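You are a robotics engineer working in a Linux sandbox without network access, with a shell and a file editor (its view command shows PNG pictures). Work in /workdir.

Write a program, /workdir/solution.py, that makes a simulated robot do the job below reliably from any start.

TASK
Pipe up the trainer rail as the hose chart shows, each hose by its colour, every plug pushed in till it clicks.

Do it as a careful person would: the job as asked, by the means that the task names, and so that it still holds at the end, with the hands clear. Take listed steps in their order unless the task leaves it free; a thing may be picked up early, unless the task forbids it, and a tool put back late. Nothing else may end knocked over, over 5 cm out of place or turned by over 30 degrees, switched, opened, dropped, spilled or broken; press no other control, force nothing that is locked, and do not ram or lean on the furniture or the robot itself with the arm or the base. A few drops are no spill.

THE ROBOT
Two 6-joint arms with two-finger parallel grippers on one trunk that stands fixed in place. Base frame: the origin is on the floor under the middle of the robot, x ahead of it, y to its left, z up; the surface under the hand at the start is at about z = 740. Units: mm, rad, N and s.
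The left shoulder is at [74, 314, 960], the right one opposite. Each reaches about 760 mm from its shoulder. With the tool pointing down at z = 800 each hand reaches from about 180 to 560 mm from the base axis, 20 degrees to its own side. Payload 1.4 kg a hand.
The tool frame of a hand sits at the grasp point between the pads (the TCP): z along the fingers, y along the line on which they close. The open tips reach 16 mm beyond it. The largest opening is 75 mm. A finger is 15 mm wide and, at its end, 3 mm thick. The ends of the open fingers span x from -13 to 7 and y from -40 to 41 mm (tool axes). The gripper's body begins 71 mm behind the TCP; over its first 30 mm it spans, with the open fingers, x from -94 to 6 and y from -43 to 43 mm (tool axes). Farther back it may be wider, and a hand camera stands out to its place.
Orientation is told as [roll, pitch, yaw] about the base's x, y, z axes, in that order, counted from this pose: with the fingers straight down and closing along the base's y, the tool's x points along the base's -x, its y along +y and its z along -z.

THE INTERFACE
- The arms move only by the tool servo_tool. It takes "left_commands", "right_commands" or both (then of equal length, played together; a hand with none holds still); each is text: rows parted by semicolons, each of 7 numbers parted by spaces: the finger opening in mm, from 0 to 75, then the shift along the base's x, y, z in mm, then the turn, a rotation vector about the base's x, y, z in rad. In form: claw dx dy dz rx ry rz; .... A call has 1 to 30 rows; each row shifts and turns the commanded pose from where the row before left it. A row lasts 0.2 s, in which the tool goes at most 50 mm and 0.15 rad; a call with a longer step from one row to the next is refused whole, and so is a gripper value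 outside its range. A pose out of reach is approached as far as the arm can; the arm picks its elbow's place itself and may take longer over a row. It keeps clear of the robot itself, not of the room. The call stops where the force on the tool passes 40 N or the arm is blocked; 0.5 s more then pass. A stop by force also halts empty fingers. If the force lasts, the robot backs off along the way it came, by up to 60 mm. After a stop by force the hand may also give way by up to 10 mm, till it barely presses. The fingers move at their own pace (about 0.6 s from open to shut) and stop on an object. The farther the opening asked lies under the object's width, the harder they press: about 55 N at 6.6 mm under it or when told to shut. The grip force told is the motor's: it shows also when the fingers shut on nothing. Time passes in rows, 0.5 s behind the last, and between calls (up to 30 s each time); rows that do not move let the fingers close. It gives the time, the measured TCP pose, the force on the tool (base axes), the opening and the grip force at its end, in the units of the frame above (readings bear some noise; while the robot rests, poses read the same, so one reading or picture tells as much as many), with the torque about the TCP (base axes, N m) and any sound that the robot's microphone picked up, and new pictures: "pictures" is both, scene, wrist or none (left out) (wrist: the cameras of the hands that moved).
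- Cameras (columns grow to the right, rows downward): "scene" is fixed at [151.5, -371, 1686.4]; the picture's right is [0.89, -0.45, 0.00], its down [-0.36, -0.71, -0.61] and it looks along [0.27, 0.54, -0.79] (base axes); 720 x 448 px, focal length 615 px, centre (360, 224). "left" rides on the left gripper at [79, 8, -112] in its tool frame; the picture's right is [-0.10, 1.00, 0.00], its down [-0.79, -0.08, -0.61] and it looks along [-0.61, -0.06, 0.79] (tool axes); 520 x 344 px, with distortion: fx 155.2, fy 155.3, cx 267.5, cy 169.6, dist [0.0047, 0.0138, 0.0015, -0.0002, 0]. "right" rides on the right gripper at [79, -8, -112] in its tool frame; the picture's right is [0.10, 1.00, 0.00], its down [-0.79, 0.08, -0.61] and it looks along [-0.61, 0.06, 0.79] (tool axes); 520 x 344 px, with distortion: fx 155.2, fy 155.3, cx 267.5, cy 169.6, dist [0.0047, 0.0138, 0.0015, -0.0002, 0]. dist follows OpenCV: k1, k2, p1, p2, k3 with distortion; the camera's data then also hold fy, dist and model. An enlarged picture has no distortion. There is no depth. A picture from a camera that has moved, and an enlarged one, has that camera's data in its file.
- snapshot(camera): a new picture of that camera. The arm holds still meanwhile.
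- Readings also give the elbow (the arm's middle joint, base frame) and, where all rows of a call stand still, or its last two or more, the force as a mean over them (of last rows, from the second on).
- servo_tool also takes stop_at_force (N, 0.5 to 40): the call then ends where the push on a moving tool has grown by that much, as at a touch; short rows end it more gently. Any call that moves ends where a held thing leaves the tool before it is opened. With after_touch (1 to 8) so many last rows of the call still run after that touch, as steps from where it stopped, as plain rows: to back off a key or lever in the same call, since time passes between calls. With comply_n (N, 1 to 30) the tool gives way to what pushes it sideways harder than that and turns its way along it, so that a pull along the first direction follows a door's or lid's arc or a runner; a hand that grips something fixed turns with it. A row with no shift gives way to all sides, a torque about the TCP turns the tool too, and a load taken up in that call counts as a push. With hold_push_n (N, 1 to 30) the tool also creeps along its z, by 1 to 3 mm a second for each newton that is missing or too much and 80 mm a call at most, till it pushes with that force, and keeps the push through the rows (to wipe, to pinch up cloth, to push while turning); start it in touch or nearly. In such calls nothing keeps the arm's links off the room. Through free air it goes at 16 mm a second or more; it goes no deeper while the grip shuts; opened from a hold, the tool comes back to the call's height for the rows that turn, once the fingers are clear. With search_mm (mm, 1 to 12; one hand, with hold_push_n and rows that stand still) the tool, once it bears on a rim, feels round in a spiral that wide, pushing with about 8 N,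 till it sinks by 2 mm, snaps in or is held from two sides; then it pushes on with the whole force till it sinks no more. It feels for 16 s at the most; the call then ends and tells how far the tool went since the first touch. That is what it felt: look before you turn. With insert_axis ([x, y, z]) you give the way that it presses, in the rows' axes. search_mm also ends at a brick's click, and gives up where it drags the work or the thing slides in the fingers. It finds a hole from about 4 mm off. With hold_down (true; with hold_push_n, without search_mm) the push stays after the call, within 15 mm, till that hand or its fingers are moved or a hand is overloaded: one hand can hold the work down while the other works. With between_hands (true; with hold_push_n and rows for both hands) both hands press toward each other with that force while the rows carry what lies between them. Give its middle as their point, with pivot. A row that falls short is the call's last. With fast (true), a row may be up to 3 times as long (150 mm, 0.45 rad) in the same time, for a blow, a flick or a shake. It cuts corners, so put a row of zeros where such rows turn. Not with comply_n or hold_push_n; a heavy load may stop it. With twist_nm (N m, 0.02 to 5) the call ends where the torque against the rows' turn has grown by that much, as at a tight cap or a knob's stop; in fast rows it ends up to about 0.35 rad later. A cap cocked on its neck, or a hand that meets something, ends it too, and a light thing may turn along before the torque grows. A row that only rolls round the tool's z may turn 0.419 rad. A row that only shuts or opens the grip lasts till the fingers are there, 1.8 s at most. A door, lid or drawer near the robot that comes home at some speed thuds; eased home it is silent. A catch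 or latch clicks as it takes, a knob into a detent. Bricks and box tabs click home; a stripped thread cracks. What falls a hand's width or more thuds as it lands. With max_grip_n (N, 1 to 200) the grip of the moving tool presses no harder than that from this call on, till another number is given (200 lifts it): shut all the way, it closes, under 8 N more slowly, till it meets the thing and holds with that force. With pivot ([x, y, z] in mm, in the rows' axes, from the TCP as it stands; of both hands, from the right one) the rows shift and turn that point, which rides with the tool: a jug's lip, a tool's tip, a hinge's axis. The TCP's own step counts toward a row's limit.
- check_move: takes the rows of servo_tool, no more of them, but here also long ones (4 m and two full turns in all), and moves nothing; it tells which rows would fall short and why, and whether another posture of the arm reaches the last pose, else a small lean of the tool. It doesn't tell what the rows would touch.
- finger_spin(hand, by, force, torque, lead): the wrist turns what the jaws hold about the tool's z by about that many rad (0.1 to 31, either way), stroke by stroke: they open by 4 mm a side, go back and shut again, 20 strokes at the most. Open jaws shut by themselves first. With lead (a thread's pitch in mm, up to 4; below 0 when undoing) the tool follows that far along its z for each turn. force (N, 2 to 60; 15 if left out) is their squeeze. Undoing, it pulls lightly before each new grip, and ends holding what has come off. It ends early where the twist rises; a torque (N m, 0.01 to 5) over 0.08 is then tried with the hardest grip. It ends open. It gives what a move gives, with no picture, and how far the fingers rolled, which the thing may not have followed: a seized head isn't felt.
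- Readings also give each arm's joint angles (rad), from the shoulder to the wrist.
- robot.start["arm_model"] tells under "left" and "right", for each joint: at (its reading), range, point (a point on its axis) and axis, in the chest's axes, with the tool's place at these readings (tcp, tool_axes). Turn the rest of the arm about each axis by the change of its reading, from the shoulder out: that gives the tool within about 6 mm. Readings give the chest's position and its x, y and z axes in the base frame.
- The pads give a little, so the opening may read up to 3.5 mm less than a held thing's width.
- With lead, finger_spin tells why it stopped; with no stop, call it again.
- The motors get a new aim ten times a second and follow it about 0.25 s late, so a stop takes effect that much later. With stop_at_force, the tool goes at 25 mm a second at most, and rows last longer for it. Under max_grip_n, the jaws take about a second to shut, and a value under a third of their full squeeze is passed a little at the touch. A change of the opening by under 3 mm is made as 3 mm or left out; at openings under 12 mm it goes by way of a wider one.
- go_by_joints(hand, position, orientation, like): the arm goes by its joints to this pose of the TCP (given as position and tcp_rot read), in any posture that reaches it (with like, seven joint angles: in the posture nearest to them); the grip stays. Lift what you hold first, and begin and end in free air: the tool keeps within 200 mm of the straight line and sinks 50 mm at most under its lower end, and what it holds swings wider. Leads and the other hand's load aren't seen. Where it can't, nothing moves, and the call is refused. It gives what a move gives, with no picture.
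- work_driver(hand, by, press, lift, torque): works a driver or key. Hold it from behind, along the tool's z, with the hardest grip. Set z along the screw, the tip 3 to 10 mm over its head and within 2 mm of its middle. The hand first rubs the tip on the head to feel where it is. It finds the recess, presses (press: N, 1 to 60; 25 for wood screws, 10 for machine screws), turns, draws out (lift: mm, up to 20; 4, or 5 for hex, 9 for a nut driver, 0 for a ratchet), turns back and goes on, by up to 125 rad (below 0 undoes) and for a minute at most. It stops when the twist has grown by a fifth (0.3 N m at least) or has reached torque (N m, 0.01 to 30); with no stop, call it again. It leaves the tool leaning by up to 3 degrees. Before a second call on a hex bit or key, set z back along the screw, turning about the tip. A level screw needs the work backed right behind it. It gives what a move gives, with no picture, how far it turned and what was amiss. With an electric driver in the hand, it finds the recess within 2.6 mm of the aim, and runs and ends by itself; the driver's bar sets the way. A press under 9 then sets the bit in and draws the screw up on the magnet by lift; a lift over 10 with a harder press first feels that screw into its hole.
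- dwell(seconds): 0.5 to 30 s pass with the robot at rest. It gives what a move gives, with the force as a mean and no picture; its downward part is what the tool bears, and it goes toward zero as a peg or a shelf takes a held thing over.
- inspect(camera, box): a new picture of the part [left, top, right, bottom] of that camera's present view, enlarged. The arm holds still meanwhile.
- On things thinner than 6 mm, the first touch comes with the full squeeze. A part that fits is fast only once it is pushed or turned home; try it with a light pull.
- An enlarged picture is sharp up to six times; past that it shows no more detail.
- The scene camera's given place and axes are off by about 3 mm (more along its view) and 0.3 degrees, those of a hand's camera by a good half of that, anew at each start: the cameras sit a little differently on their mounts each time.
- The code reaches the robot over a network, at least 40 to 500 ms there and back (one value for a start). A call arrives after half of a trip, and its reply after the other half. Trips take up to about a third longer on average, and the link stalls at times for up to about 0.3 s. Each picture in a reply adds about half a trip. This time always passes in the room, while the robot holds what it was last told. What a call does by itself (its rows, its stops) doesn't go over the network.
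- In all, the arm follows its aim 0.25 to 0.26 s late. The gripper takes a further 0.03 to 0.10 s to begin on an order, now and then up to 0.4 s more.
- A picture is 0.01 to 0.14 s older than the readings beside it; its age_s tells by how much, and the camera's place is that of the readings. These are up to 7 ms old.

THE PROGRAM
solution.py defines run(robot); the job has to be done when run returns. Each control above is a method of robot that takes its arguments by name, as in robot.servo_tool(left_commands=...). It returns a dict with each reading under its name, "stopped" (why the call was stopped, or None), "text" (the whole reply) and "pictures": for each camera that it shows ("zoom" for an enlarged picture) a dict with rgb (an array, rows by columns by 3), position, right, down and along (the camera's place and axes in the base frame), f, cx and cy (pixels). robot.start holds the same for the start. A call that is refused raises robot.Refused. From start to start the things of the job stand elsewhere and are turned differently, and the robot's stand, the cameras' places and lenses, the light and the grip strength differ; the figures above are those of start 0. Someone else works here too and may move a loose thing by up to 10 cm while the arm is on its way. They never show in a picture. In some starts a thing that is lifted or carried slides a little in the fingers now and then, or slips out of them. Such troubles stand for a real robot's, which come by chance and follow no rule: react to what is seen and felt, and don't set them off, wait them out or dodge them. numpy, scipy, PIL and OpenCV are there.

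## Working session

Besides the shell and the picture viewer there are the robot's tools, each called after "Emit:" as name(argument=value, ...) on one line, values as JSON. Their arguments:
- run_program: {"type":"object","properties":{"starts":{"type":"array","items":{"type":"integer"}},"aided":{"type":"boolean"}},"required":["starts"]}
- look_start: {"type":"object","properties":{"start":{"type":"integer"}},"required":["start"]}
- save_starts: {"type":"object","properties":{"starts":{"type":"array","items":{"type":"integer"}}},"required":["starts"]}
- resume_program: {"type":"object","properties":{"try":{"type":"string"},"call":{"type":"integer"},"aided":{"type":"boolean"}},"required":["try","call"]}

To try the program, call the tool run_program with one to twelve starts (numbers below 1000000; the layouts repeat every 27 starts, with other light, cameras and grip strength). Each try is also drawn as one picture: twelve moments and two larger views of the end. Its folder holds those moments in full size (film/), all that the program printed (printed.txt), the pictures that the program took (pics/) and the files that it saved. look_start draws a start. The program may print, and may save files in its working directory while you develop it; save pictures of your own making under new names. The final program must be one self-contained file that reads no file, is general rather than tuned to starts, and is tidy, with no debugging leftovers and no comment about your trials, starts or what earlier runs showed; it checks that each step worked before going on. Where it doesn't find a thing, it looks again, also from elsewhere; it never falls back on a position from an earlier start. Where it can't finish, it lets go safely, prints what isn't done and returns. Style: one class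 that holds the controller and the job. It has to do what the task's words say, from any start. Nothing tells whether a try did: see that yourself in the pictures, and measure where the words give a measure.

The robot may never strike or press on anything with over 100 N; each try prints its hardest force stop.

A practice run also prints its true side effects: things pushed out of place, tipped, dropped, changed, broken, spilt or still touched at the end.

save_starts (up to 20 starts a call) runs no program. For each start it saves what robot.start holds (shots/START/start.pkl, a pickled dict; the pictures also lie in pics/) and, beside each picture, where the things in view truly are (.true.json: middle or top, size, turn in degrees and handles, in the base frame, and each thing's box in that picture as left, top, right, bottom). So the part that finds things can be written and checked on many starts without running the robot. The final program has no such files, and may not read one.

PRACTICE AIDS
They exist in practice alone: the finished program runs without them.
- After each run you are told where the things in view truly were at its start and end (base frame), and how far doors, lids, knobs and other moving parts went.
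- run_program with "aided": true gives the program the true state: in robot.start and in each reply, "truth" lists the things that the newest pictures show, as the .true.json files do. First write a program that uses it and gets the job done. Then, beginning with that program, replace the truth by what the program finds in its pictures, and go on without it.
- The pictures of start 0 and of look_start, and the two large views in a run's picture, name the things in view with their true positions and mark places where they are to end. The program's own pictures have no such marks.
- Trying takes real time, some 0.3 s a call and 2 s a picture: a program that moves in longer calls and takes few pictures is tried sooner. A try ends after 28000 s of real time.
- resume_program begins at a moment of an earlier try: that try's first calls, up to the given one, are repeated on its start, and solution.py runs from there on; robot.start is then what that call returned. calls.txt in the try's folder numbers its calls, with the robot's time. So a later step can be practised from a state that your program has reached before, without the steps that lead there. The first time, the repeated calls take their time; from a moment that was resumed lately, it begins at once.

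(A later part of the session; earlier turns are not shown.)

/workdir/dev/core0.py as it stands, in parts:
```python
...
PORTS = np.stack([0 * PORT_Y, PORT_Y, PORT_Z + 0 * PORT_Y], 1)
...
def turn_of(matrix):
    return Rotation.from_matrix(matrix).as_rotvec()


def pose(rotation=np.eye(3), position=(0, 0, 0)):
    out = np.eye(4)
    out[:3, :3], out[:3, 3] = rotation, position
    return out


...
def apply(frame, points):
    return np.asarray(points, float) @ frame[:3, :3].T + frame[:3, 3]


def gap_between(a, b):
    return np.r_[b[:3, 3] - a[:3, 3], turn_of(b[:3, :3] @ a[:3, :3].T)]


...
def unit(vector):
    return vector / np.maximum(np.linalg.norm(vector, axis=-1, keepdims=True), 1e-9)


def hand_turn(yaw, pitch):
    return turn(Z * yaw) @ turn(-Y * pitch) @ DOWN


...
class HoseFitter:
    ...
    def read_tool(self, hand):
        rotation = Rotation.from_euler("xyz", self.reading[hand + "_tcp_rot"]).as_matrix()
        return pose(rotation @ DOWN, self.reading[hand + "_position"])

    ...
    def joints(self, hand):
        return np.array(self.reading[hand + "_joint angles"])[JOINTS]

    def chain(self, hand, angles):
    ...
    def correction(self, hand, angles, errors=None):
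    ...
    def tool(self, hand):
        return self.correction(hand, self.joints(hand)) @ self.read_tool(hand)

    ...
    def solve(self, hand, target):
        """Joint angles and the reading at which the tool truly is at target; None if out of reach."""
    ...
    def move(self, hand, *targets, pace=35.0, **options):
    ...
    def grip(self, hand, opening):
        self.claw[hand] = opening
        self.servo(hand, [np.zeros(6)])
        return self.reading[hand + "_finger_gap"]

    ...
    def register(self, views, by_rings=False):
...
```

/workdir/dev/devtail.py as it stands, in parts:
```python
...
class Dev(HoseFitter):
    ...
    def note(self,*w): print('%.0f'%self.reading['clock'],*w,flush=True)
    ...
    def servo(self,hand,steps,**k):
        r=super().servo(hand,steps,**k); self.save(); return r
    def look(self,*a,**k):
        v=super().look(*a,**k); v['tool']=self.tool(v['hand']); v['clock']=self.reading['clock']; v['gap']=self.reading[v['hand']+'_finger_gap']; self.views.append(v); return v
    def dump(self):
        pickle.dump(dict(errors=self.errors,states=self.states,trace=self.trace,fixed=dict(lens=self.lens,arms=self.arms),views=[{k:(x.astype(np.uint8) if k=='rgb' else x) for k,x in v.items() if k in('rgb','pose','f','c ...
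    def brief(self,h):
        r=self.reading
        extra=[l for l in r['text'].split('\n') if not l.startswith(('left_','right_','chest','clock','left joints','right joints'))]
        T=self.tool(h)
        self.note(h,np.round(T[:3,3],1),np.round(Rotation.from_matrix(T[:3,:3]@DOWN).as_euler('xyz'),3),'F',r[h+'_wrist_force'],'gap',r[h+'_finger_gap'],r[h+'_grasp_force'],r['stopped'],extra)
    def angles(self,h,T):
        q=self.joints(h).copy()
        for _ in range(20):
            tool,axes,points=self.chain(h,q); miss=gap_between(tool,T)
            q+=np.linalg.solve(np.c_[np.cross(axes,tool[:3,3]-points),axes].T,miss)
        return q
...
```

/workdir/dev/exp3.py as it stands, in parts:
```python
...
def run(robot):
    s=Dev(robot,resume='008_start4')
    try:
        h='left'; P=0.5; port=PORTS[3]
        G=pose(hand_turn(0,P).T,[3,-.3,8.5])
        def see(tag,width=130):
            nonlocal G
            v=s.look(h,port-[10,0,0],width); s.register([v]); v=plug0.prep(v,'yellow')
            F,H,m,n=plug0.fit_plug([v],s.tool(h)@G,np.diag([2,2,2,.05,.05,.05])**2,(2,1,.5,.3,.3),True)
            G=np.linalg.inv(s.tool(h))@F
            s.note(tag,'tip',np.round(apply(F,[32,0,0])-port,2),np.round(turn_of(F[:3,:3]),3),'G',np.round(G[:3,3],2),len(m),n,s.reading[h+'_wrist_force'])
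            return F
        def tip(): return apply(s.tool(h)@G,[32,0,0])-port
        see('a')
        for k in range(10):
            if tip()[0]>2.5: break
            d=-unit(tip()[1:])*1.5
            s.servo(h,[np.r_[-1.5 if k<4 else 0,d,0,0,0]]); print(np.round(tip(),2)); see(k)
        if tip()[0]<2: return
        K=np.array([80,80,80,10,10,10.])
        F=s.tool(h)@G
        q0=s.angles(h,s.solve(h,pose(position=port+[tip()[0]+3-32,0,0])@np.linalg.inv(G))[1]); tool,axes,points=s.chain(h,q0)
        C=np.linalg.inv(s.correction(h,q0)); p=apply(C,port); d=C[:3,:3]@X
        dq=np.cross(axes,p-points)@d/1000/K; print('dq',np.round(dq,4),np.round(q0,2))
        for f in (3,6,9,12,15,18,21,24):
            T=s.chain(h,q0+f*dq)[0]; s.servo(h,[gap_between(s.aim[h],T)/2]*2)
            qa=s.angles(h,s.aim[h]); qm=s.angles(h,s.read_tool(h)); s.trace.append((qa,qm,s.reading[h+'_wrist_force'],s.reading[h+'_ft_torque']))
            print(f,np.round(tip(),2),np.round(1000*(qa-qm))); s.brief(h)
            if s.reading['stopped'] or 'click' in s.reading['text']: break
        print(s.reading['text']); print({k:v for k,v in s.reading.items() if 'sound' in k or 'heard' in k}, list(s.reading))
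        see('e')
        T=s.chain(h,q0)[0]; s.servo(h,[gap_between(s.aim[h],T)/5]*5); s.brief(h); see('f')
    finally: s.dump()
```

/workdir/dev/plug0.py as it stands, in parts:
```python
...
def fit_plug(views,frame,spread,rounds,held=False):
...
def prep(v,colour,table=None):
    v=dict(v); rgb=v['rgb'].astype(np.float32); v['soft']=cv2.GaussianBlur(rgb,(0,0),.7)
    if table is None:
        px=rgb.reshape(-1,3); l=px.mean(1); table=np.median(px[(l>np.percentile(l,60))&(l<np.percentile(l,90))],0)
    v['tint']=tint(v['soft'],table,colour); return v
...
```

Emit:
resume_program(try="008_start4", call=32)

```text
start 4: the program ran to its end; ended at 36 s after 21 calls; force stops 0; side effects: yellow hose a is still touched; picture: runs/010_start4/film.png
truly, at the start (base frame, mm): red hose middle [364.0, 77.0, 744.0]; red hose plug middle [440.0, 159.0, 748.0], turned -74.0 degrees; red hose plug middle [472.0, 47.0, 748.0], turned -74.0 degrees; blue hose middle [348.0, 461.0, 744.0]; blue hose plug middle [458.0, 476.0, 748.0], turned -113.0 degrees; blue hose plug middle [412.0, 370.0, 748.0], turned -113.0 degrees; yellow hose middle [325.0, 254.0, 744.0]; yellow hose plug middle [420.0, 312.0, 748.0], turned -90.0 degrees; yellow hose plug middle [420.0, 196.0, 748.0], turned -90.0 degrees; green hose middle [419.0, -154.0, 744.0]; green hose plug middle [497.0, -74.0, 748.0], turned -76.0 degrees; green hose plug middle [526.0, -187.0, 748.0], turned -75.0 degrees; black hose middle [371.0, -103.0, 746.0]; black hose plug middle [447.0, -21.0, 748.0], turned -73.0 degrees; black hose plug middle [478.0, -132.0, 748.0], turned -74.0 degrees
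truly, at the end (base frame, mm): red hose middle [364.0, 77.0, 744.0]; red hose plug middle [440.0, 159.0, 748.0], turned -74.0 degrees; red hose plug middle [472.0, 47.0, 748.0], turned -74.0 degrees; blue hose middle [348.0, 461.0, 744.0]; blue hose plug middle [458.0, 476.0, 748.0], turned -113.0 degrees; blue hose plug middle [412.0, 370.0, 748.0], turned -113.0 degrees; yellow hose middle [395.0, 214.0, 758.0]; yellow hose plug middle [519.0, 230.0, 782.0], turned -90.0 degrees; yellow hose plug middle [452.0, 178.0, 748.0], turned -74.0 degrees; green hose middle [419.0, -154.0, 744.0]; green hose plug middle [497.0, -74.0, 748.0], turned -76.0 degrees; green hose plug middle [526.0, -187.0, 748.0], turned -75.0 degrees; black hose middle [371.0, -103.0, 746.0]; black hose plug middle [447.0, -21.0, 748.0], turned -73.0 degrees; black hose plug middle [478.0, -132.0, 748.0], turned -74.0 degrees; hose chart middle [812.0, 132.0, 873.0], turned -101.0 degrees
27 register left [-0.2 -0.4  0.4] [ 0.01  0.07 -0.02] 59 68
27 a tip [-0.72  0.11 -1.07] [ 0.015  0.045 -0.004] G [ 4.45 -0.6   9.27] 51 52 [-5.6, 0.0, 5.0]
[-0.58  0.4  -0.8 ]
28 register left [-0.2 -0.3  0.2] [0.01 0.12 0.02] 65 71
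28 0 tip [-0.93  0.03 -0.97] [ 0.013  0.046 -0.006] G [ 4.52 -0.67  9.24] 51 53 [-3.7, -0.4, 4.7]
[-0.75  0.17 -0.71]
29 register left [-0.1 -0.3  0.2] [0.02 0.11 0.03] 66 71
29 1 tip [-0.91  0.01 -1.02] [ 0.019  0.045 -0.006] G [ 4.55 -0.69  9.42] 51 53 [-4.3, 0.0, 2.5]
[-0.94 -0.01 -1.07]
30 register left [ 0.1 -0.2  0.1] [0.02 0.08 0.06] 64 70
30 2 tip [-1.09 -0.02 -0.94] [ 0.016  0.042 -0.006] G [ 4.53 -0.73  9.17] 51 53 [-1.1, 0.6, 2.3]
[-0.94  0.09 -0.66]
31 register left [ 0.  -0.2  0.2] [0.01 0.07 0.05] 67 76
31 3 tip [-1.01 -0.01 -1.01] [ 0.014  0.037 -0.005] G [ 4.68 -0.85  9.36] 51 53 [-2.1, 0.3, 1.0]
[-0.89  0.2  -0.99]
32 register left [ 0.  -0.3  0.1] [0.01 0.09 0.02] 65 73
32 4 tip [-0.95  0.03 -1.  ] [ 0.016  0.037 -0.005] G [ 4.62 -0.86  9.31] 52 53 [-0.2, 0.4, 0.3]
[-0.84  0.03 -0.87]
33 register left [ 0.1 -0.2  0.1] [0.02 0.06 0.02] 65 71
33 5 tip [-0.91  0.01 -0.96] [ 0.015  0.037 -0.006] G [ 4.63 -0.77  9.26] 50 53 [-0.2, -1.0, 0.2]
[-0.29  0.23 -0.4 ]
34 register left [ 0.  -0.2 -0. ] [0.01 0.09 0.  ] 66 72
34 6 tip [-0.46  0.01 -0.41] [ 0.013  0.034 -0.005] G [ 4.62 -0.85  9.06] 52 52 [0.2, 0.1, -0.9]
[ 1.   -0.1   1.46]
34 register left [ 0.  -0.2  0.2] [0.01 0.07 0.04] 67 71
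34 7 tip [ 0.98 -0.21  1.05] [ 0.007  0.03  -0.005] G [ 4.83 -0.84  9.48] 51 53 [-0.4, -0.6, -1.4]
[ 1.07 -0.1   0.8 ]
35 register left [-0.  -0.2  0.2] [0.01 0.04 0.01] 62 65
35 8 tip [ 0.98 -0.22  1.02] [ 0.008  0.03  -0.005] G [ 4.79 -0.82  9.3 ] 51 53 [-0.9, -0.2, -0.2]
[1.3  0.03 0.66]
36 register left [-0.3 -0.3  0.1] [0.   0.09 0.01] 66 67
36 9 tip [1.43 0.07 0.73] [ 0.008  0.027 -0.005] G [ 4.32 -0.6   9.34] 51 53 [0.0, -0.9, -0.1]
```

```bash
cd /workdir/dev; sed -i "s/resume='008_start4'/resume='010_start4'/; s/if tip()\[0\]>2.5: break/if tip()[0]>0.5: break/; s/if tip()\[0\]<2: return/if tip()[0]<.5: return/; s/for f in (3,6,9,12,15,18,21,24):/for f in (1,2,4,6,9,12,15,18,21,24,27,30):/" exp3.py; cat core0.py devtail.py exp3.py > ../solution.py; tail -2 ../runs/010_start4/calls.txt
```

```text
52 36.1 s servo_tool
53 36.2 s inspect
```

Emit:
resume_program(try="010_start4", call=53)

```text
start 4: the program ran to its end; ended at 45 s after 10 calls; force stops 0; side effects: yellow hose a is still touched; picture: runs/011_start4/film.png
truly, at the start (base frame, mm): red hose middle [364.0, 77.0, 744.0]; red hose plug middle [440.0, 159.0, 748.0], turned -74.0 degrees; red hose plug middle [472.0, 47.0, 748.0], turned -74.0 degrees; blue hose middle [348.0, 461.0, 744.0]; blue hose plug middle [458.0, 476.0, 748.0], turned -113.0 degrees; blue hose plug middle [412.0, 370.0, 748.0], turned -113.0 degrees; yellow hose middle [325.0, 254.0, 744.0]; yellow hose plug middle [420.0, 312.0, 748.0], turned -90.0 degrees; yellow hose plug middle [420.0, 196.0, 748.0], turned -90.0 degrees; green hose middle [419.0, -154.0, 744.0]; green hose plug middle [497.0, -74.0, 748.0], turned -76.0 degrees; green hose plug middle [526.0, -187.0, 748.0],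 turned -75.0 degrees; black hose middle [371.0, -103.0, 746.0]; black hose plug middle [447.0, -21.0, 748.0], turned -73.0 degrees; black hose plug middle [478.0, -132.0, 748.0], turned -74.0 degrees
truly, at the end (base frame, mm): red hose middle [364.0, 77.0, 744.0]; red hose plug middle [440.0, 159.0, 748.0], turned -74.0 degrees; red hose plug middle [472.0, 47.0, 748.0], turned -74.0 degrees; blue hose middle [348.0, 461.0, 744.0]; blue hose plug middle [458.0, 476.0, 748.0], turned -113.0 degrees; blue hose plug middle [412.0, 370.0, 748.0], turned -113.0 degrees; yellow hose middle [398.0, 217.0, 756.0]; yellow hose plug middle [524.0, 230.0, 781.0], turned -90.0 degrees; yellow hose plug middle [453.0, 178.0, 748.0], turned -76.0 degrees; green hose middle [419.0, -154.0, 744.0]; green hose plug middle [497.0, -74.0, 748.0], turned -76.0 degrees; green hose plug middle [526.0, -187.0, 748.0], turned -75.0 degrees; black hose middle [371.0, -103.0, 746.0]; black hose plug middle [447.0, -21.0, 748.0], turned -73.0 degrees; black hose plug middle [478.0, -132.0, 748.0], turned -74.0 degrees; hose chart middle [812.0, 132.0, 873.0], turned -101.0 degrees
 -28.1 -198.5   52.5] [ 0.004 -0.524 -0.001] F [-6.5, 0.6, 0.3] gap 14.1 56.6 None []
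6 [5.9  1.55 1.61] [  -8.  -10.  -31. -138.   10.   -1.]
40 left [ -26.9 -198.1   52.8] [ 0.002 -0.531  0.003] F [-6.7, -0.3, 1.6] gap 14.1 56.7 None []
9 [10.45  2.15  2.37] [  -8.  -22.  -43. -191.   20.    3.]
41 left [ -22.5 -197.4   53.1] [ 0.001 -0.547  0.003] F [-7.3, -0.3, -1.6] gap 14.1 56.6 None []
12 [7.19 0.84 0.82] [0. 0. 0. 0. 0. 0.]
43 left [ -25.5 -198.6   52.1] [-0.003 -0.53   0.001] F [1.6, -1.7, -0.7] gap 14.1 57.2 stopped in row 2 (left hand): the arm was blocked; the commanded pose is now the measured one ['stops so far: 1', 'stopped in row 2 (left hand): the arm was blocked; the commanded pose is now the measured one']
clock: 42.8
left_position: [519.3, 228.7, 792.5]
left_tcp_rot: [0.016, -0.548, 0.019]
left_wrist_force: [1.6, -1.7, -0.7]
left_ft_torque: [0.03, 0.07, 0.02]
left_finger_gap: 14.1
left_grasp_force: 57.2
left_joint angles: [0.18, 0.639, 0.0, 1.813, 0.154, 1.691, 0.171]
left_elbow: [234.9, 268.0, 1172.0]
right_position: [300.7, -470.4, 960.4]
right_tcp_rot: [-0.004, -0.3, -0.3]
right_wrist_force: [0.3, 0.1, 0.5]
right_ft_torque: [0.01, 0.02, 0.03]
right_finger_gap: 75.0
right_grasp_force: 0.0
right_joint angles: [-0.623, -0.017, 0.0, 1.911, 0.962, 1.48, -0.309]
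right_elbow: [71.9, -308.9, 1224.1]
left joints allow a turn about the tool's z of: [2.269, -1.92]
chest position: [-0.0, -0.2, 960.0]
chest axes: [[1.0, 0.0, 0.0], [0.0, 1.0, 0.0], [0.0, 0.0, 1.0]]
stops so far: 1
stopped in row 2 (left hand): the arm was blocked; the commanded pose is now the measured one
{} ['stopped', 'text', 'clock', 'left_position', 'left_tcp_rot', 'left_wrist_force', 'left_ft_torque', 'left_finger_gap', 'left_grasp_force', 'left_joint angles', 'left_elbow', 'right_position', 'right_tcp_rot', 'right_wrist_force', 'right_ft_torque', 'right_finger_gap', 'right_grasp_force', 'right_joint angles', 'right_elbow', "left joints allow a turn about the tool's z of", 'chest position', 'chest axes', 'stops so far', 'stopped in row 2 (left hand)', 'pictures']
43 register left [-0.4 -0.7  0.2] [ 0.    0.12 -0.03] 59 61
43 e tip [7.18 0.08 0.58] [-0.    -0.004 -0.   ] G [ 4.31 -0.63  9.68] 52 53 [1.6, -1.7, -0.7]
44 left [ -25.9 -199.1   51.7] [-0.005 -0.539  0.002] F [0.5, 0.2, 1.1] gap 14.1 56.9 None ['stops so far: 1']
44 register left [-0.  -0.2  0.2] [0.03 0.05 0.03] 63 65
44 f tip [ 7.23 -0.02  0.59] [-0.005 -0.017 -0.001] G [ 4.38 -0.85  9.74] 51 53 [0.5, 0.2, 1.1]
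```

```bash
cd /workdir; head -14 runs/011_start4/printed.txt; tail -12 runs/011_start4/calls.txt
```

```text
36 register left [-0.2 -0.4  0.2] [-0.01  0.05 -0.  ] 65 67
36 a tip [1.51 0.09 0.73] [ 0.009  0.026 -0.006] G [ 4.65 -0.57  9.39] 50 52 [0.1, -0.9, -0.3]
dq [-0.0011 -0.0023 -0.0049 -0.0236  0.0031  0.    ] [0.18 0.64 1.82 0.15 1.69 0.17]
1 [ 2.12 -0.61  0.27] [ -4.  -1.   1. -44.   3.   2.]
37 left [ -30.4 -199.9   52.1] [-0.001 -0.511 -0.005] F [-3.2, 0.1, 3.9] gap 14.1 57.2 None []
2 [ 2.74 -0.05  1.05] [ -6.  -1.  -8. -62.   2.  -0.]
38 left [ -29.9 -199.5   52.7] [ 0.001 -0.517 -0.002] F [-1.5, -0.1, 0.4] gap 14.1 57.1 None []
4 [4.62 1.01 1.08] [  -7.   -7.  -18. -100.    5.    0.]
39 left [ -28.1 -198.5   52.5] [ 0.004 -0.524 -0.001] F [-6.5, 0.6, 0.3] gap 14.1 56.6 None []
6 [5.9  1.55 1.61] [  -8.  -10.  -31. -138.   10.   -1.]
40 left [ -26.9 -198.1   52.8] [ 0.002 -0.531  0.003] F [-6.7, -0.3, 1.6] gap 14.1 56.7 None []
9 [10.45  2.15  2.37] [  -8.  -22.  -43. -191.   20.    3.]
41 left [ -22.5 -197.4   53.1] [ 0.001 -0.547  0.003] F [-7.3, -0.3, -1.6] gap 14.1 56.6 None []
12 [7.19 0.84 0.82] [0. 0. 0. 0. 0. 0.]
52 36.1 s servo_tool
53 36.2 s inspect
54 36.3 s inspect
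55 37.3 s servo_tool
56 38.3 s servo_tool
57 39.3 s servo_tool
58 40.2 s servo_tool
59 41.2 s servo_tool
60 42.8 s servo_tool
61 42.8 s inspect
62 44.5 s servo_tool
63 44.5 s inspect
```

```bash
cd /workdir/dev; cat > exp5.py <<'EOF'

import sys; sys.path.insert(0,'/workdir/dev')
import plug0
def run(robot):
    s=Dev(robot,resume='011_start4')
    try:
        h='left'; P=0.5; port=PORTS[3]
        G=pose(hand_turn(0,P).T,[4.4,-.7,9.6])
        def see(tag,width=130):
            nonlocal G
            v=s.look(h,port-[10,0,0],width); s.register([v]); v=plug0.prep(v,'yellow')
            F,H,m,n=plug0.fit_plug([v],s.tool(h)@G,np.diag([2,2,2,.05,.05,.05])**2,(2,1,.5,.3,.3),True)
            G=np.linalg.inv(s.tool(h))@F
            s.note(tag,'tip',np.round(apply(F,[32,0,0])-port,2),np.round(turn_of(F[:3,:3]),3),'G',np.round(G[:3,3],2),len(m),n,s.reading[h+'_wrist_force'])
            return F
        def tip(): return apply(s.tool(h)@G,[32,0,0])-port
        see('a')
        K=np.array([80,80,80,10,10,10.])
        q0=s.angles(h,s.read_tool(h)); tool,axes,points=s.chain(h,q0)
        C=np.linalg.inv(s.correction(h,q0)); p=apply(C,port); d=C[:3,:3]@X
        dq=np.cross(axes,p-points)@d/1000/K; print('dq',np.round(dq,4),np.round(q0,2))
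        for f in (4,8,9,9.5,10,10.5,11,11.5,12,13):
            T=s.chain(h,q0+f*dq)[0]; s.servo(h,[gap_between(s.aim[h],T)/2]*2)
            qa=s.angles(h,T); qm=s.angles(h,s.read_tool(h))
            print(f,np.round(tip(),2),np.round(1000*(qa-qm)),np.round(gap_between(s.read_tool(h),T)[:3]),s.reading[h+'_wrist_force'],s.reading['stopped'])
            if s.reading['stopped'] or 'click' in s.reading['text']: break
            if f in (8,10): see(f)
        see('e')
        s.servo(h,[np.zeros(6)]*20,hold_push_n=20,insert_axis=[1,0,0]); s.brief(h); print(s.reading[h+'_ft_torque'],np.round(tip(),2))
        see('f')
    finally: s.dump()
EOF
cat core0.py devtail.py exp5.py > ../solution.py
```

```text
(no output)
```

Emit:
resume_program(try="011_start4", call=63)

```text
start 4: the program ran to its end; ended at 53 s after 8 calls; force stops 0; side effects: yellow hose a is still touched; picture: runs/012_start4/film.png
truly, at the start (base frame, mm): red hose middle [364.0, 77.0, 744.0]; red hose plug middle [440.0, 159.0, 748.0], turned -74.0 degrees; red hose plug middle [472.0, 47.0, 748.0], turned -74.0 degrees; blue hose middle [348.0, 461.0, 744.0]; blue hose plug middle [458.0, 476.0, 748.0], turned -113.0 degrees; blue hose plug middle [412.0, 370.0, 748.0], turned -113.0 degrees; yellow hose middle [325.0, 254.0, 744.0]; yellow hose plug middle [420.0, 312.0, 748.0], turned -90.0 degrees; yellow hose plug middle [420.0, 196.0, 748.0], turned -90.0 degrees; green hose middle [419.0, -154.0, 744.0]; green hose plug middle [497.0, -74.0, 748.0], turned -76.0 degrees; green hose plug middle [526.0, -187.0, 748.0], turned -75.0 degrees; black hose middle [371.0, -103.0, 746.0]; black hose plug middle [447.0, -21.0, 748.0], turned -73.0 degrees; black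 hose plug middle [478.0, -132.0, 748.0], turned -74.0 degrees
truly, at the end (base frame, mm): red hose middle [364.0, 77.0, 744.0]; red hose plug middle [440.0, 159.0, 748.0], turned -74.0 degrees; red hose plug middle [472.0, 47.0, 748.0], turned -74.0 degrees; blue hose middle [348.0, 461.0, 744.0]; blue hose plug middle [458.0, 476.0, 748.0], turned -113.0 degrees; blue hose plug middle [412.0, 370.0, 748.0], turned -113.0 degrees; yellow hose middle [400.0, 220.0, 760.0]; yellow hose plug middle [525.0, 230.0, 783.0], turned -91.0 degrees; yellow hose plug middle [455.0, 178.0, 748.0], turned -81.0 degrees; green hose middle [419.0, -154.0, 744.0]; green hose plug middle [497.0, -74.0, 748.0], turned -76.0 degrees; green hose plug middle [526.0, -187.0, 748.0], turned -75.0 degrees; black hose middle [371.0, -103.0, 746.0]; black hose plug middle [447.0, -21.0, 748.0], turned -73.0 degrees; black hose plug middle [478.0, -132.0, 748.0], turned -74.0 degrees; hose chart middle [812.0, 132.0, 873.0], turned -101.0 degrees
44 register left [-0.1 -0.3  0.2] [0.02 0.05 0.02] 57 59
44 a tip [ 7.92 -0.05  0.37] [ 0.003 -0.019 -0.002] G [ 4.17 -0.68 10.21] 52 52 [0.5, -0.8, 0.2]
dq [-0.0011 -0.0023 -0.0049 -0.0235  0.003   0.0001] [0.18 0.63 1.83 0.13 1.69 0.17]
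4 [9.85 1.31 1.17] [ -3.  -8. -23. -83.  10.  -3.] [28. -2. 19.] [-6.4, 0.3, 0.4] None
8 [12.03  2.02  2.37] [  -7.  -17.  -42. -169.   17.   -4.] [54. -3. 41.] [-5.5, 0.0, 1.5] None
47 register FAILED left
47 8 tip [12.55  1.58  2.11] [ 0.004 -0.037  0.005] G [ 3.87 -1.04 10.68] 51 52 [-5.5, 0.0, 1.5]
9 [ 9.18 -0.1   0.15] [ -10.  -22.  -42. -212.   27.   -1.] [64. -2. 49.] [0.6, -1.0, -2.8] stopped in row 2 (left hand): the arm was blocked; the commanded pose is now the measured one
48 register left [-0.3 -0.3  0.1] [0.02 0.07 0.02] 56 60
48 e tip [8.75 0.   0.31] [ 0.007 -0.02   0.004] G [ 3.87 -0.95 10.46] 51 52 [0.6, -1.0, -2.8]
53 left [ -18.7 -197.7   54. ] [ 0.016 -0.276 -0.014] F [-15.8, 0.2, 13.2] gap 14.3 56.8 None ['stops so far: 2']
[-0.01, -0.26, 0.05] [11.47  1.39 -5.75]
53 register FAILED left
53 f tip [11.44  1.68 -0.61] [ 0.026  0.07  -0.006] G [ 4.8  -0.63 10.48] 49 50 [-15.8, 0.2, 13.2]
```

```bash
cd /workdir/dev; python3 - <<'EOF'
s=open('exp5.py').read()
a=s.index("        for f in (4,8"); b=s.index("    finally")
s=s[:a]+'''        s.aim[h]=s.read_tool(h)
        T=[s.chain(h,q0+f*dq)[0] for f in np.linspace(0,20,11)]
        s.servo(h,[gap_between(a,b) for a,b in zip(T,T[1:])]+[np.zeros(6)]*3,hold_push_n=8,insert_axis=[1,0,0]); s.brief(h); print(s.reading[h+'_ft_torque'],np.round(tip(),2))
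        see('f',200)
        s.reading=s.robot.dwell(seconds=1); s.brief(h)
'''+s[b:]
open('exp5.py','w').write(s)
EOF
cat core0.py devtail.py exp5.py > ../solution.py
```

```text
(no output)
```

Emit:
resume_program(try="011_start4", call=63)

```text
start 4: the program ran to its end; ended at 50 s after 4 calls; force stops 0; side effects: yellow hose a is still touched; picture: runs/013_start4/film.png
truly, at the start (base frame, mm): red hose middle [364.0, 77.0, 744.0]; red hose plug middle [440.0, 159.0, 748.0], turned -74.0 degrees; red hose plug middle [472.0, 47.0, 748.0], turned -74.0 degrees; blue hose middle [348.0, 461.0, 744.0]; blue hose plug middle [458.0, 476.0, 748.0], turned -113.0 degrees; blue hose plug middle [412.0, 370.0, 748.0], turned -113.0 degrees; yellow hose middle [325.0, 254.0, 744.0]; yellow hose plug middle [420.0, 312.0, 748.0], turned -90.0 degrees; yellow hose plug middle [420.0, 196.0, 748.0], turned -90.0 degrees; green hose middle [419.0, -154.0, 744.0]; green hose plug middle [497.0, -74.0, 748.0], turned -76.0 degrees; green hose plug middle [526.0, -187.0, 748.0], turned -75.0 degrees; black hose middle [371.0, -103.0, 746.0]; black hose plug middle [447.0, -21.0, 748.0], turned -73.0 degrees; black hose plug middle [478.0, -132.0, 748.0], turned -74.0 degrees
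truly, at the end (base frame, mm): red hose middle [364.0, 77.0, 744.0]; red hose plug middle [440.0, 159.0, 748.0], turned -74.0 degrees; red hose plug middle [472.0, 47.0, 748.0], turned -74.0 degrees; blue hose middle [348.0, 461.0, 744.0]; blue hose plug middle [458.0, 476.0, 748.0], turned -113.0 degrees; blue hose plug middle [412.0, 370.0, 748.0], turned -113.0 degrees; yellow hose middle [403.0, 219.0, 755.0]; yellow hose plug middle [531.0, 230.0, 781.0], turned -90.0 degrees; yellow hose plug middle [455.0, 178.0, 748.0], turned -79.0 degrees; green hose middle [419.0, -154.0, 744.0]; green hose plug middle [497.0, -74.0, 748.0], turned -76.0 degrees; green hose plug middle [526.0, -187.0, 748.0], turned -75.0 degrees; black hose middle [371.0, -103.0, 746.0]; black hose plug middle [447.0, -21.0, 748.0], turned -73.0 degrees; black hose plug middle [478.0, -132.0, 748.0], turned -74.0 degrees; hose chart middle [812.0, 132.0, 873.0], turned -101.0 degrees
44 register left [-0.1 -0.3  0.1] [0.02 0.07 0.04] 62 64
44 a tip [ 7.27 -0.02  0.58] [-0.004 -0.016 -0.002] G [ 4.32 -0.85  9.53] 52 53 [0.6, -0.5, 0.8]
dq [-0.0011 -0.0023 -0.0049 -0.0235  0.003   0.0001] [0.18 0.63 1.83 0.13 1.69 0.17]
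48 left [ -19.  -198.7   51.6] [-0.011 -0.553  0.012] F [1.4, 0.3, -2.7] gap 14.1 56.9 stopped in row 13 (left hand): the arm was blocked; the commanded pose is now the measured one ['heard: snap', 'stops so far: 2', 'stopped in row 13 (left hand): the arm was blocked; the commanded pose is now the measured one']
[0.02, 0.2, 0.0] [14.27  0.51  1.22]
48 register left [-0.2 -0.5 -0.3] [-0.03  0.04 -0.07] 143 146
48 f tip [13.25 -0.12  1.01] [-0.004 -0.027 -0.001] G [ 4.86 -0.6   8.89] 51 53 [1.4, 0.3, -2.7]
50 left [ -19.  -199.2   51.3] [-0.01  -0.552  0.011] F [0.9, 0.1, -0.5] gap 14.1 57.1 None ['stops so far: 2']
```

```bash
cd /workdir/dev; python3 - <<'EOF'
s=open('exp5.py').read()
a=s.index("        s.aim[h]=s.read_tool"); b=s.index("    finally")
s=s[:a]+'''        def push(fs):
            T=[s.aim[h]]+[s.chain(h,q0+f*dq)[0] for f in fs]
            s.servo(h,[gap_between(a,b) for a,b in zip(T,T[1:])]); print(max(fs),min(fs)); s.brief(h); print(np.round(tip(),2))
        for f in (10,12,14,16,18,20,24):
            push(f*np.array([.2,.4,.6,.75,.9,1,1,1,.75,.5,.25,0]))
            if 'snap' in s.reading['text']: break
        print([k for k in s.reading if 'heard' in k],s.reading.get('heard'))
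        see('f',170)
        push([-2,-4,-6,-6,-3,0]); see('g',170)
        s.grip(h,30); s.brief(h)
        s.move(h,pose(position=[-15,0,40])@s.tool(h)); s.brief(h)
        s.look(h,port,130)
'''+s[b:]
open('exp5.py','w').write(s)
EOF
cat core0.py devtail.py exp5.py > ../solution.py
```

```text
(no output)
```

Emit:
resume_program(try="011_start4", call=63)

```text
start 4: the program crashed; ended at 60 s after 7 calls; force stops 0; side effects: yellow hose a is still touched; picture: runs/014_start4/film.png
truly, at the start (base frame, mm): red hose middle [364.0, 77.0, 744.0]; red hose plug middle [440.0, 159.0, 748.0], turned -74.0 degrees; red hose plug middle [472.0, 47.0, 748.0], turned -74.0 degrees; blue hose middle [348.0, 461.0, 744.0]; blue hose plug middle [458.0, 476.0, 748.0], turned -113.0 degrees; blue hose plug middle [412.0, 370.0, 748.0], turned -113.0 degrees; yellow hose middle [325.0, 254.0, 744.0]; yellow hose plug middle [420.0, 312.0, 748.0], turned -90.0 degrees; yellow hose plug middle [420.0, 196.0, 748.0], turned -90.0 degrees; green hose middle [419.0, -154.0, 744.0]; green hose plug middle [497.0, -74.0, 748.0], turned -76.0 degrees; green hose plug middle [526.0, -187.0, 748.0], turned -75.0 degrees; black hose middle [371.0, -103.0, 746.0]; black hose plug middle [447.0, -21.0, 748.0], turned -73.0 degrees; black hose plug middle [478.0, -132.0, 748.0], turned -74.0 degrees
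truly, at the end (base frame, mm): red hose middle [364.0, 77.0, 744.0]; red hose plug middle [440.0, 159.0, 748.0], turned -74.0 degrees; red hose plug middle [472.0, 47.0, 748.0], turned -74.0 degrees; blue hose middle [348.0, 461.0, 744.0]; blue hose plug middle [458.0, 476.0, 748.0], turned -113.0 degrees; blue hose plug middle [412.0, 370.0, 748.0], turned -113.0 degrees; yellow hose middle [400.0, 217.0, 755.0]; yellow hose plug middle [526.0, 230.0, 781.0], turned -90.0 degrees; yellow hose plug middle [453.0, 178.0, 748.0], turned -76.0 degrees; green hose middle [419.0, -154.0, 744.0]; green hose plug middle [497.0, -74.0, 748.0], turned -76.0 degrees; green hose plug middle [526.0, -187.0, 748.0], turned -75.0 degrees; black hose middle [371.0, -103.0, 746.0]; black hose plug middle [447.0, -21.0, 748.0], turned -73.0 degrees; black hose plug middle [478.0, -132.0, 748.0], turned -74.0 degrees; hose chart middle [812.0, 132.0, 873.0], turned -101.0 degrees
44 register left [-0.1 -0.3  0.1] [0.02 0.08 0.04] 63 65
44 a tip [ 7.38 -0.04  0.55] [-0.004 -0.016 -0.002] G [ 4.24 -0.86  9.63] 51 53 [0.6, -0.5, 0.8]
dq [-0.0011 -0.0023 -0.0049 -0.0235  0.003   0.0001] [0.18 0.63 1.83 0.13 1.69 0.17]
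10.0 0.0
48 left [ -24.4 -198.8   51.4] [-0.004 -0.546  0.005] F [1.5, -0.4, 0.4] gap 14.1 56.9 None ['stops so far: 1']
[8.93 0.37 0.81]
12.0 0.0
51 left [ -23.9 -198.9   51.6] [-0.006 -0.548  0.005] F [-2.3, 0.5, 1.0] gap 14.1 57.1 None ['stops so far: 1']
[9.44 0.15 1.04]
14.0 0.0
54 left [ -24.  -199.    51.3] [-0.006 -0.549  0.006] F [-1.1, 0.5, 0.7] gap 14.1 57.2 None ['stops so far: 1']
[9.44 0.09 0.78]
16.0 0.0
56 left [ -24.2 -199.6   51.5] [-0.004 -0.547  0.003] F [-1.9, 0.7, 0.3] gap 14.1 57.0 None ['stops so far: 1']
[ 9.22 -0.57  0.94]
18.0 0.0
60 left [ -23.3 -199.3   51.5] [-0.006 -0.552  0.006] F [3.3, -0.6, -1.8] gap 14.1 57.5 None ['stops so far: 1']
[10.17 -0.22  1.09]
Traceback (most recent call last):
  File "solution.py", line 443, in run
    push(f*np.array([.2,.4,.6,.75,.9,1,1,1,.75,.5,.25,0]))
    ~~~~^^^^^^^^^^^^^^^^^^^^^^^^^^^^^^^^^^^^^^^^^^^^^^^^^^
  File "solution.py", line 441, in push
    s.servo(h,[gap_between(a,b) for a,b in zip(T,T[1:])]); print(max(fs),min(fs)); s.brief(h); print(np.round(tip(),2))
    ~~~~~~~^^^^^^^^^^^^^^^^^^^^^^^^^^^^^^^^^^^^^^^^^^^^^^
  File "solution.py", line 397, in servo
    r=super().servo(hand,steps,**k); self.save(); return r
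  File "solution.py", line 252, in servo
    self.reading = self.robot.servo_tool(**{hand + "_commands": rows}, **options)
                   ~~~~~~~~~~~~~~~~~~~~~^^^^^^^^^^^^^^^^^^^^^^^^^^^^^^^^^^^^^^^^^
Refused: row 9 steps farther than a row can; nothing moved
```

```bash
cd /workdir/dev; cat > k1.py <<'EOF'
import pickle
from core0 import *
for run in ('011_start4','010_start4','008_start4'):
    D=pickle.load(open('../runs/%s/views.pkl'%run,'rb'))
    s=HoseFitter.__new__(HoseFitter); s.__dict__.update(D['fixed'])
    for st in D['states']:
        s.__dict__.update(st); h='left'
        def angles(T):
            q=s.joints(h).copy()
            for _ in range(20):
                tool,axes,points=s.chain(h,q); q+=np.linalg.solve(np.c_[np.cross(axes,tool[:3,3]-points),axes].T,gap_between(tool,T))
            return q
        qa,qm=angles(s.aim[h]),angles(s.read_tool(h)); tool,axes,points=s.chain(h,qm)
        tau=-(np.cross(axes,tool[:3,3]-points)/1000@np.array(s.reading[h+'_wrist_force'])+axes@np.array(s.reading[h+'_ft_torque']))
        print(np.round(1000*(qa-qm)),np.round(tau,2))
EOF
python3 k1.py
```

```text
[ -4.  -1.   1. -44.   3.   2.] [-0.2   1.29  0.01 -0.31  0.03  0.02]
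[ -6.  -1.  -8. -62.   2.  -0.] [-0.15 -0.12 -0.49 -0.35  0.01  0.02]
[  -7.   -7.  -18. -100.    5.    0.] [-0.22 -0.94 -2.37 -1.45  0.09  0.05]
[  -8.  -10.  -31. -138.   10.   -1.] [-0.62 -0.38 -2.02 -1.35  0.2   0.  ]
[  -8.  -22.  -43. -191.   20.    3.] [-0.61 -2.1  -3.36 -1.96  0.2  -0.01]
[0. 0. 0. 0. 0. 0.] [-0.65 -0.07  0.44  0.3   0.22 -0.08]
[-0.  2. -8. 21. -2.  0.] [ 0.11  0.58  0.5   0.21 -0.05  0.03]
[ -8.  14.  -1. -69.  -4.  -6.] [-0.42  1.55  0.05 -0.4   0.07 -0.02]
[ -7.   8.   3. -64.  -2.  -5.] [-0.29  0.5  -0.79 -0.69  0.06 -0.01]
[ -7.   1.   7. -60.  -2.  -5.] [ 0.18  0.79  0.17 -0.13 -0.1   0.04]
[ -6.  -2.   2. -44.  -1.  -3.] [ 0.02  0.1  -0.51 -0.4  -0.04 -0.  ]
[ -6.  -6.   1. -39.  -1.  -3.] [ 0.17  0.04 -0.07 -0.09 -0.1   0.04]
[ -6.  -9.  -1. -35.  -1.  -3.] [-0.47  0.06  0.03 -0.01  0.16 -0.04]
[ -5. -12.  -0. -31.  -1.  -3.] [ 0.05 -0.38 -0.2  -0.05 -0.    0.01]
[ -6. -13.   2. -28.  -3.  -5.] [-0.29 -0.74 -0.58 -0.25  0.14 -0.04]
[ -7. -11.   3. -32.  -3.  -5.] [-0.16 -0.28 -0.43 -0.26  0.06  0.01]
[ -6.  -8.   1. -29.  -1.  -4.] [-0.41 -0.09 -0.04 -0.04  0.15 -0.03]
[ -6.   1.   4. -12.  -6.  -6.] [-0.18 -0.14 -0.18 -0.09  0.05 -0.04]
[-6. -0.  5. -7. -7. -5.] [ 0.09  0.37  0.3   0.1  -0.08  0.01]
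[ -8.  15.  -7. -42.  -6.  -8.] [ 0.3   0.57 -0.93 -0.81 -0.18  0.02]
[ -9.  21.  -7. -70.  -4.  -7.] [-0.58  1.48 -0.64 -0.87  0.13 -0.  ]
```

```bash
cd /workdir/dev; python3 - <<'EOF'
s=open('exp5.py').read()
s=s.replace("for f in (10,12,14,16,18,20,24):","for f in (18,20,22,24,27,30):").replace("push(f*np.array([.2,.4,.6,.75,.9,1,1,1,.75,.5,.25,0]))","push(f*np.r_[np.linspace(0,1,9)[1:],1,1,np.linspace(1,0,9)[1:]])")
open('exp5.py','w').write(s)
EOF
cat core0.py devtail.py exp5.py > ../solution.py
```

```text
(no output)
```

Emit:
resume_program(try="011_start4", call=63)

```text
start 4: the program ran to its end; ended at 66 s after 12 calls; force stops 0; side effects: none; picture: runs/015_start4/film.png
truly, at the start (base frame, mm): red hose middle [364.0, 77.0, 744.0]; red hose plug middle [440.0, 159.0, 748.0], turned -74.0 degrees; red hose plug middle [472.0, 47.0, 748.0], turned -74.0 degrees; blue hose middle [348.0, 461.0, 744.0]; blue hose plug middle [458.0, 476.0, 748.0], turned -113.0 degrees; blue hose plug middle [412.0, 370.0, 748.0], turned -113.0 degrees; yellow hose middle [325.0, 254.0, 744.0]; yellow hose plug middle [420.0, 312.0, 748.0], turned -90.0 degrees; yellow hose plug middle [420.0, 196.0, 748.0], turned -90.0 degrees; green hose middle [419.0, -154.0, 744.0]; green hose plug middle [497.0, -74.0, 748.0], turned -76.0 degrees; green hose plug middle [526.0, -187.0, 748.0], turned -75.0 degrees; black hose middle [371.0, -103.0, 746.0]; black hose plug middle [447.0, -21.0, 748.0], turned -73.0 degrees; black hose plug middle [478.0, -132.0, 748.0], turned -74.0 degrees
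truly, at the end (base frame, mm): red hose middle [364.0, 77.0, 744.0]; red hose plug middle [440.0, 159.0, 748.0], turned -74.0 degrees; red hose plug middle [472.0, 47.0, 748.0], turned -74.0 degrees; blue hose middle [348.0, 461.0, 744.0]; blue hose plug middle [458.0, 476.0, 748.0], turned -113.0 degrees; blue hose plug middle [412.0, 370.0, 748.0], turned -113.0 degrees; yellow hose middle [403.0, 221.0, 756.0]; yellow hose plug middle [529.0, 230.0, 781.0], turned -90.0 degrees; yellow hose plug middle [456.0, 178.0, 748.0], turned -81.0 degrees; green hose middle [419.0, -154.0, 744.0]; green hose plug middle [497.0, -74.0, 748.0], turned -76.0 degrees; green hose plug middle [526.0, -187.0, 748.0], turned -75.0 degrees; black hose middle [371.0, -103.0, 746.0]; black hose plug middle [447.0, -21.0, 748.0], turned -73.0 degrees; black hose plug middle [478.0, -132.0, 748.0], turned -74.0 degrees; hose chart middle [812.0, 132.0, 873.0], turned -101.0 degrees
44 register left [-0.1 -0.3  0.1] [0.02 0.07 0.04] 62 64
44 a tip [ 7.27 -0.02  0.58] [-0.004 -0.016 -0.002] G [ 4.32 -0.85  9.53] 52 53 [0.6, -0.5, 0.8]
dq [-0.0011 -0.0023 -0.0049 -0.0235  0.003   0.0001] [0.18 0.63 1.83 0.13 1.69 0.17]
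18.0 0.0
49 left [ -23.3 -198.4   51.6] [-0.006 -0.547  0.005] F [0.6, -0.1, 0.6] gap 14.1 56.9 None ['stops so far: 1']
[9.92 0.68 0.95]
20.0 0.0
53 left [ -23.2 -198.4   51.2] [-0.007 -0.553  0.007] F [-3.1, 0.6, -0.9] gap 14.1 57.1 None ['stops so far: 1']
[10.16  0.72  0.83]
22.0 0.0
57 left [ -23.1 -198.5   51.6] [-0.009 -0.549  0.006] F [0.7, -0.4, 0.5] gap 14.1 57.4 None ['stops so far: 1']
[10.21  0.52  1.04]
24.0 0.0
60 left [ -30.1 -198.3   52.4] [-0.011 -0.52   0.007] F [-3.3, 0.5, -0.3] gap 14.1 57.0 stopped in row 11 (left hand): the arm was blocked; the commanded pose is now the measured one ['stops so far: 2', 'stopped in row 11 (left hand): the arm was blocked; the commanded pose is now the measured one']
[2.91 0.7  0.91]
27.0 0.0
62 left [ -20.3 -198.8   52.2] [-0.001 -0.548  0.008] F [-2.7, 0.7, -2.3] gap 14.1 57.0 stopped in row 9 (left hand): the arm was blocked; the commanded pose is now the measured one ['heard: snap', 'stops so far: 3', 'stopped in row 9 (left hand): the arm was blocked; the commanded pose is now the measured one']
[12.94  0.54  1.65]
['heard'] snap
62 register left [-0.5 -0.5 -0. ] [-0.02  0.1  -0.04] 117 119
62 f tip [12.13  0.12  0.55] [-0.002  0.003  0.004] G [ 4.45 -0.6   9.26] 51 54 [-2.7, 0.7, -2.3]
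0 -6
64 left [ -20.6 -198.4   51.6] [-0.009 -0.564  0.011] F [-0.4, -0.8, -0.8] gap 14.1 57.2 None ['stops so far: 3']
[12.55  1.07  0.83]
64 register left [-0.3 -0.6 -0. ] [-0.01  0.05 -0.08] 114 116
64 g tip [11.84 -0.05  0.6 ] [ 0.001 -0.01  -0.002] G [ 4.76 -0.76  8.96] 51 54 [-0.4, -0.8, -0.8]
65 left [ -17.9 -198.6   52.3] [-0.004 -0.579  0.01 ] F [0.1, -0.1, -0.6] gap 30.0 0.0 None ['stops so far: 3']
66 left [ -21.6 -195.9   93. ] [ 0.002 -0.622  0.015] F [1.5, -0.5, -0.7] gap 30.0 0.0 None ['stops so far: 3']
```

```bash
cd /workdir/dev; python3 - <<'EOF'
s=open('exp5.py').read()
a=s.index("        for f in (18,"); b=s.index("    finally")
s=s[:a]+'''        def prof(f,up,hold,down): return f*np.r_[np.linspace(0,1,up+1)[1:],[1]*hold,np.linspace(1,0,down+1)[1:]]
        push(prof(22,6,12,6))
        push(prof(26,6,0,6))
        push(prof(30,7,0,7))
        push(prof(30,7,1,7))
        push(prof(-10,4,2,4))
        push(prof(-15,4,2,4))
'''+s[b:]
open('exp5.py','w').write(s)
EOF
cat core0.py devtail.py exp5.py > ../solution.py
```

```text
(no output)
```

Emit:
resume_program(try="011_start4", call=63)

```text
start 4: the program ran to its end; ended at 59 s after 7 calls; force stops 0; side effects: yellow hose a is still touched; picture: runs/016_start4/film.png
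truly, at the start (base frame, mm): red hose middle [364.0, 77.0, 744.0]; red hose plug middle [440.0, 159.0, 748.0], turned -74.0 degrees; red hose plug middle [472.0, 47.0, 748.0], turned -74.0 degrees; blue hose middle [348.0, 461.0, 744.0]; blue hose plug middle [458.0, 476.0, 748.0], turned -113.0 degrees; blue hose plug middle [412.0, 370.0, 748.0], turned -113.0 degrees; yellow hose middle [325.0, 254.0, 744.0]; yellow hose plug middle [420.0, 312.0, 748.0], turned -90.0 degrees; yellow hose plug middle [420.0, 196.0, 748.0], turned -90.0 degrees; green hose middle [419.0, -154.0, 744.0]; green hose plug middle [497.0, -74.0, 748.0], turned -76.0 degrees; green hose plug middle [526.0, -187.0, 748.0], turned -75.0 degrees; black hose middle [371.0, -103.0, 746.0]; black hose plug middle [447.0, -21.0, 748.0], turned -73.0 degrees; black hose plug middle [478.0, -132.0, 748.0], turned -74.0 degrees
truly, at the end (base frame, mm): red hose middle [364.0, 77.0, 744.0]; red hose plug middle [440.0, 159.0, 748.0], turned -74.0 degrees; red hose plug middle [472.0, 47.0, 748.0], turned -74.0 degrees; blue hose middle [348.0, 461.0, 744.0]; blue hose plug middle [458.0, 476.0, 748.0], turned -113.0 degrees; blue hose plug middle [412.0, 370.0, 748.0], turned -113.0 degrees; yellow hose middle [395.0, 214.0, 752.0]; yellow hose plug middle [516.0, 234.0, 774.0], turned -90.0 degrees; yellow hose plug middle [457.0, 179.0, 748.0], turned -75.0 degrees; green hose middle [419.0, -154.0, 744.0]; green hose plug middle [497.0, -74.0, 748.0], turned -76.0 degrees; green hose plug middle [526.0, -187.0, 748.0], turned -75.0 degrees; black hose middle [371.0, -103.0, 746.0]; black hose plug middle [447.0, -21.0, 748.0], turned -73.0 degrees; black hose plug middle [478.0,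 -132.0, 748.0], turned -74.0 degrees; hose chart middle [812.0, 132.0, 873.0], turned -101.0 degrees
44 register left [-0.1 -0.3  0.1] [0.02 0.08 0.04] 63 65
44 a tip [ 7.38 -0.04  0.55] [-0.004 -0.016 -0.002] G [ 4.24 -0.86  9.63] 51 53 [0.6, -0.5, 0.8]
dq [-0.0011 -0.0023 -0.0049 -0.0235  0.003   0.0001] [0.18 0.63 1.83 0.13 1.69 0.17]
22.0 0.0
47 left [ -27.4 -198.5   52.1] [-0.005 -0.528  0.006] F [-0.9, 0.8, -0.9] gap 14.1 56.9 stopped in row 10 (left hand): the arm was blocked; the commanded pose is now the measured one ['stops so far: 2', 'stopped in row 10 (left hand): the arm was blocked; the commanded pose is now the measured one']
[5.83 0.63 0.87]
26.0 0.0
49 left [ -20.3 -198.7   51.7] [-0.006 -0.547  0.006] F [-0.5, -0.1, -2.4] gap 14.1 57.1 stopped in row 8 (left hand): the arm was blocked; the commanded pose is now the measured one ['stops so far: 3', 'stopped in row 8 (left hand): the arm was blocked; the commanded pose is now the measured one']
[13.04  0.4   1.09]
30.0 0.0
51 left [ -21.7 -198.5   52.6] [-0.008 -0.545  0.01 ] F [-2.9, -0.1, -2.2] gap 14.1 56.8 stopped in row 8 (left hand): the arm was blocked; the commanded pose is now the measured one ['stops so far: 4', 'stopped in row 8 (left hand): the arm was blocked; the commanded pose is now the measured one']
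[11.61  0.68  1.86]
30.0 0.0
54 left [ -20.8 -198.5   53.5] [-0.011 -0.553  0.01 ] F [-2.8, 0.4, -1.3] gap 14.1 56.8 stopped in row 8 (left hand): the arm was blocked; the commanded pose is now the measured one ['heard: snap', 'stops so far: 5', 'stopped in row 8 (left hand): the arm was blocked; the commanded pose is now the measured one']
[12.59  0.58  3.11]
-0.0 -10.0
56 left [ -21.9 -197.9   52.8] [-0.007 -0.56   0.006] F [-1.9, -0.5, 3.2] gap 14.1 57.0 None ['stops so far: 5']
[11.56  1.16  2.64]
-0.0 -15.0
59 left [ -33. -196.   45.] [ 0.006 -0.518 -0.003] F [-1.2, -0.5, 1.2] gap 14.1 57.6 None ['heard: pop', 'stops so far: 5']
[ 0.1   3.1  -6.65]
```

```bash
cd /workdir/dev; python3 - <<'EOF'
s=open('exp5.py').read()
a=s.index("        def prof("); b=s.index("    finally")
s=s[:a]+'''        def tau():
            qm=s.angles(h,s.read_tool(h)); tool,axes,points=s.chain(h,qm)
            return np.round(-(np.cross(axes,tool[:3,3]-points)/1000@np.array(s.reading[h+'_wrist_force'])+axes@np.array(s.reading[h+'_ft_torque'])),2)
        f0=0
        for f in (6,10,13,16,19,22,25):
            a,b=s.chain(h,q0+f0*dq)[0],s.chain(h,q0+f*dq)[0]; f0=f
            g=gap_between(a,b); u=unit(g[:3]); g[:3]=0
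            s.servo(h,[g/10]*10+[np.zeros(6)]*15,hold_push_n=min(30,f*u[0]),insert_axis=list(u)); print(f,np.round(u,2),np.round(tip(),2),tau()); s.brief(h)
            if s.reading['stopped']: break
'''+s[b:]
open('exp6.py','w').write(s)
EOF
cat core0.py devtail.py exp6.py > ../solution.py
```

```text
(no output)
```

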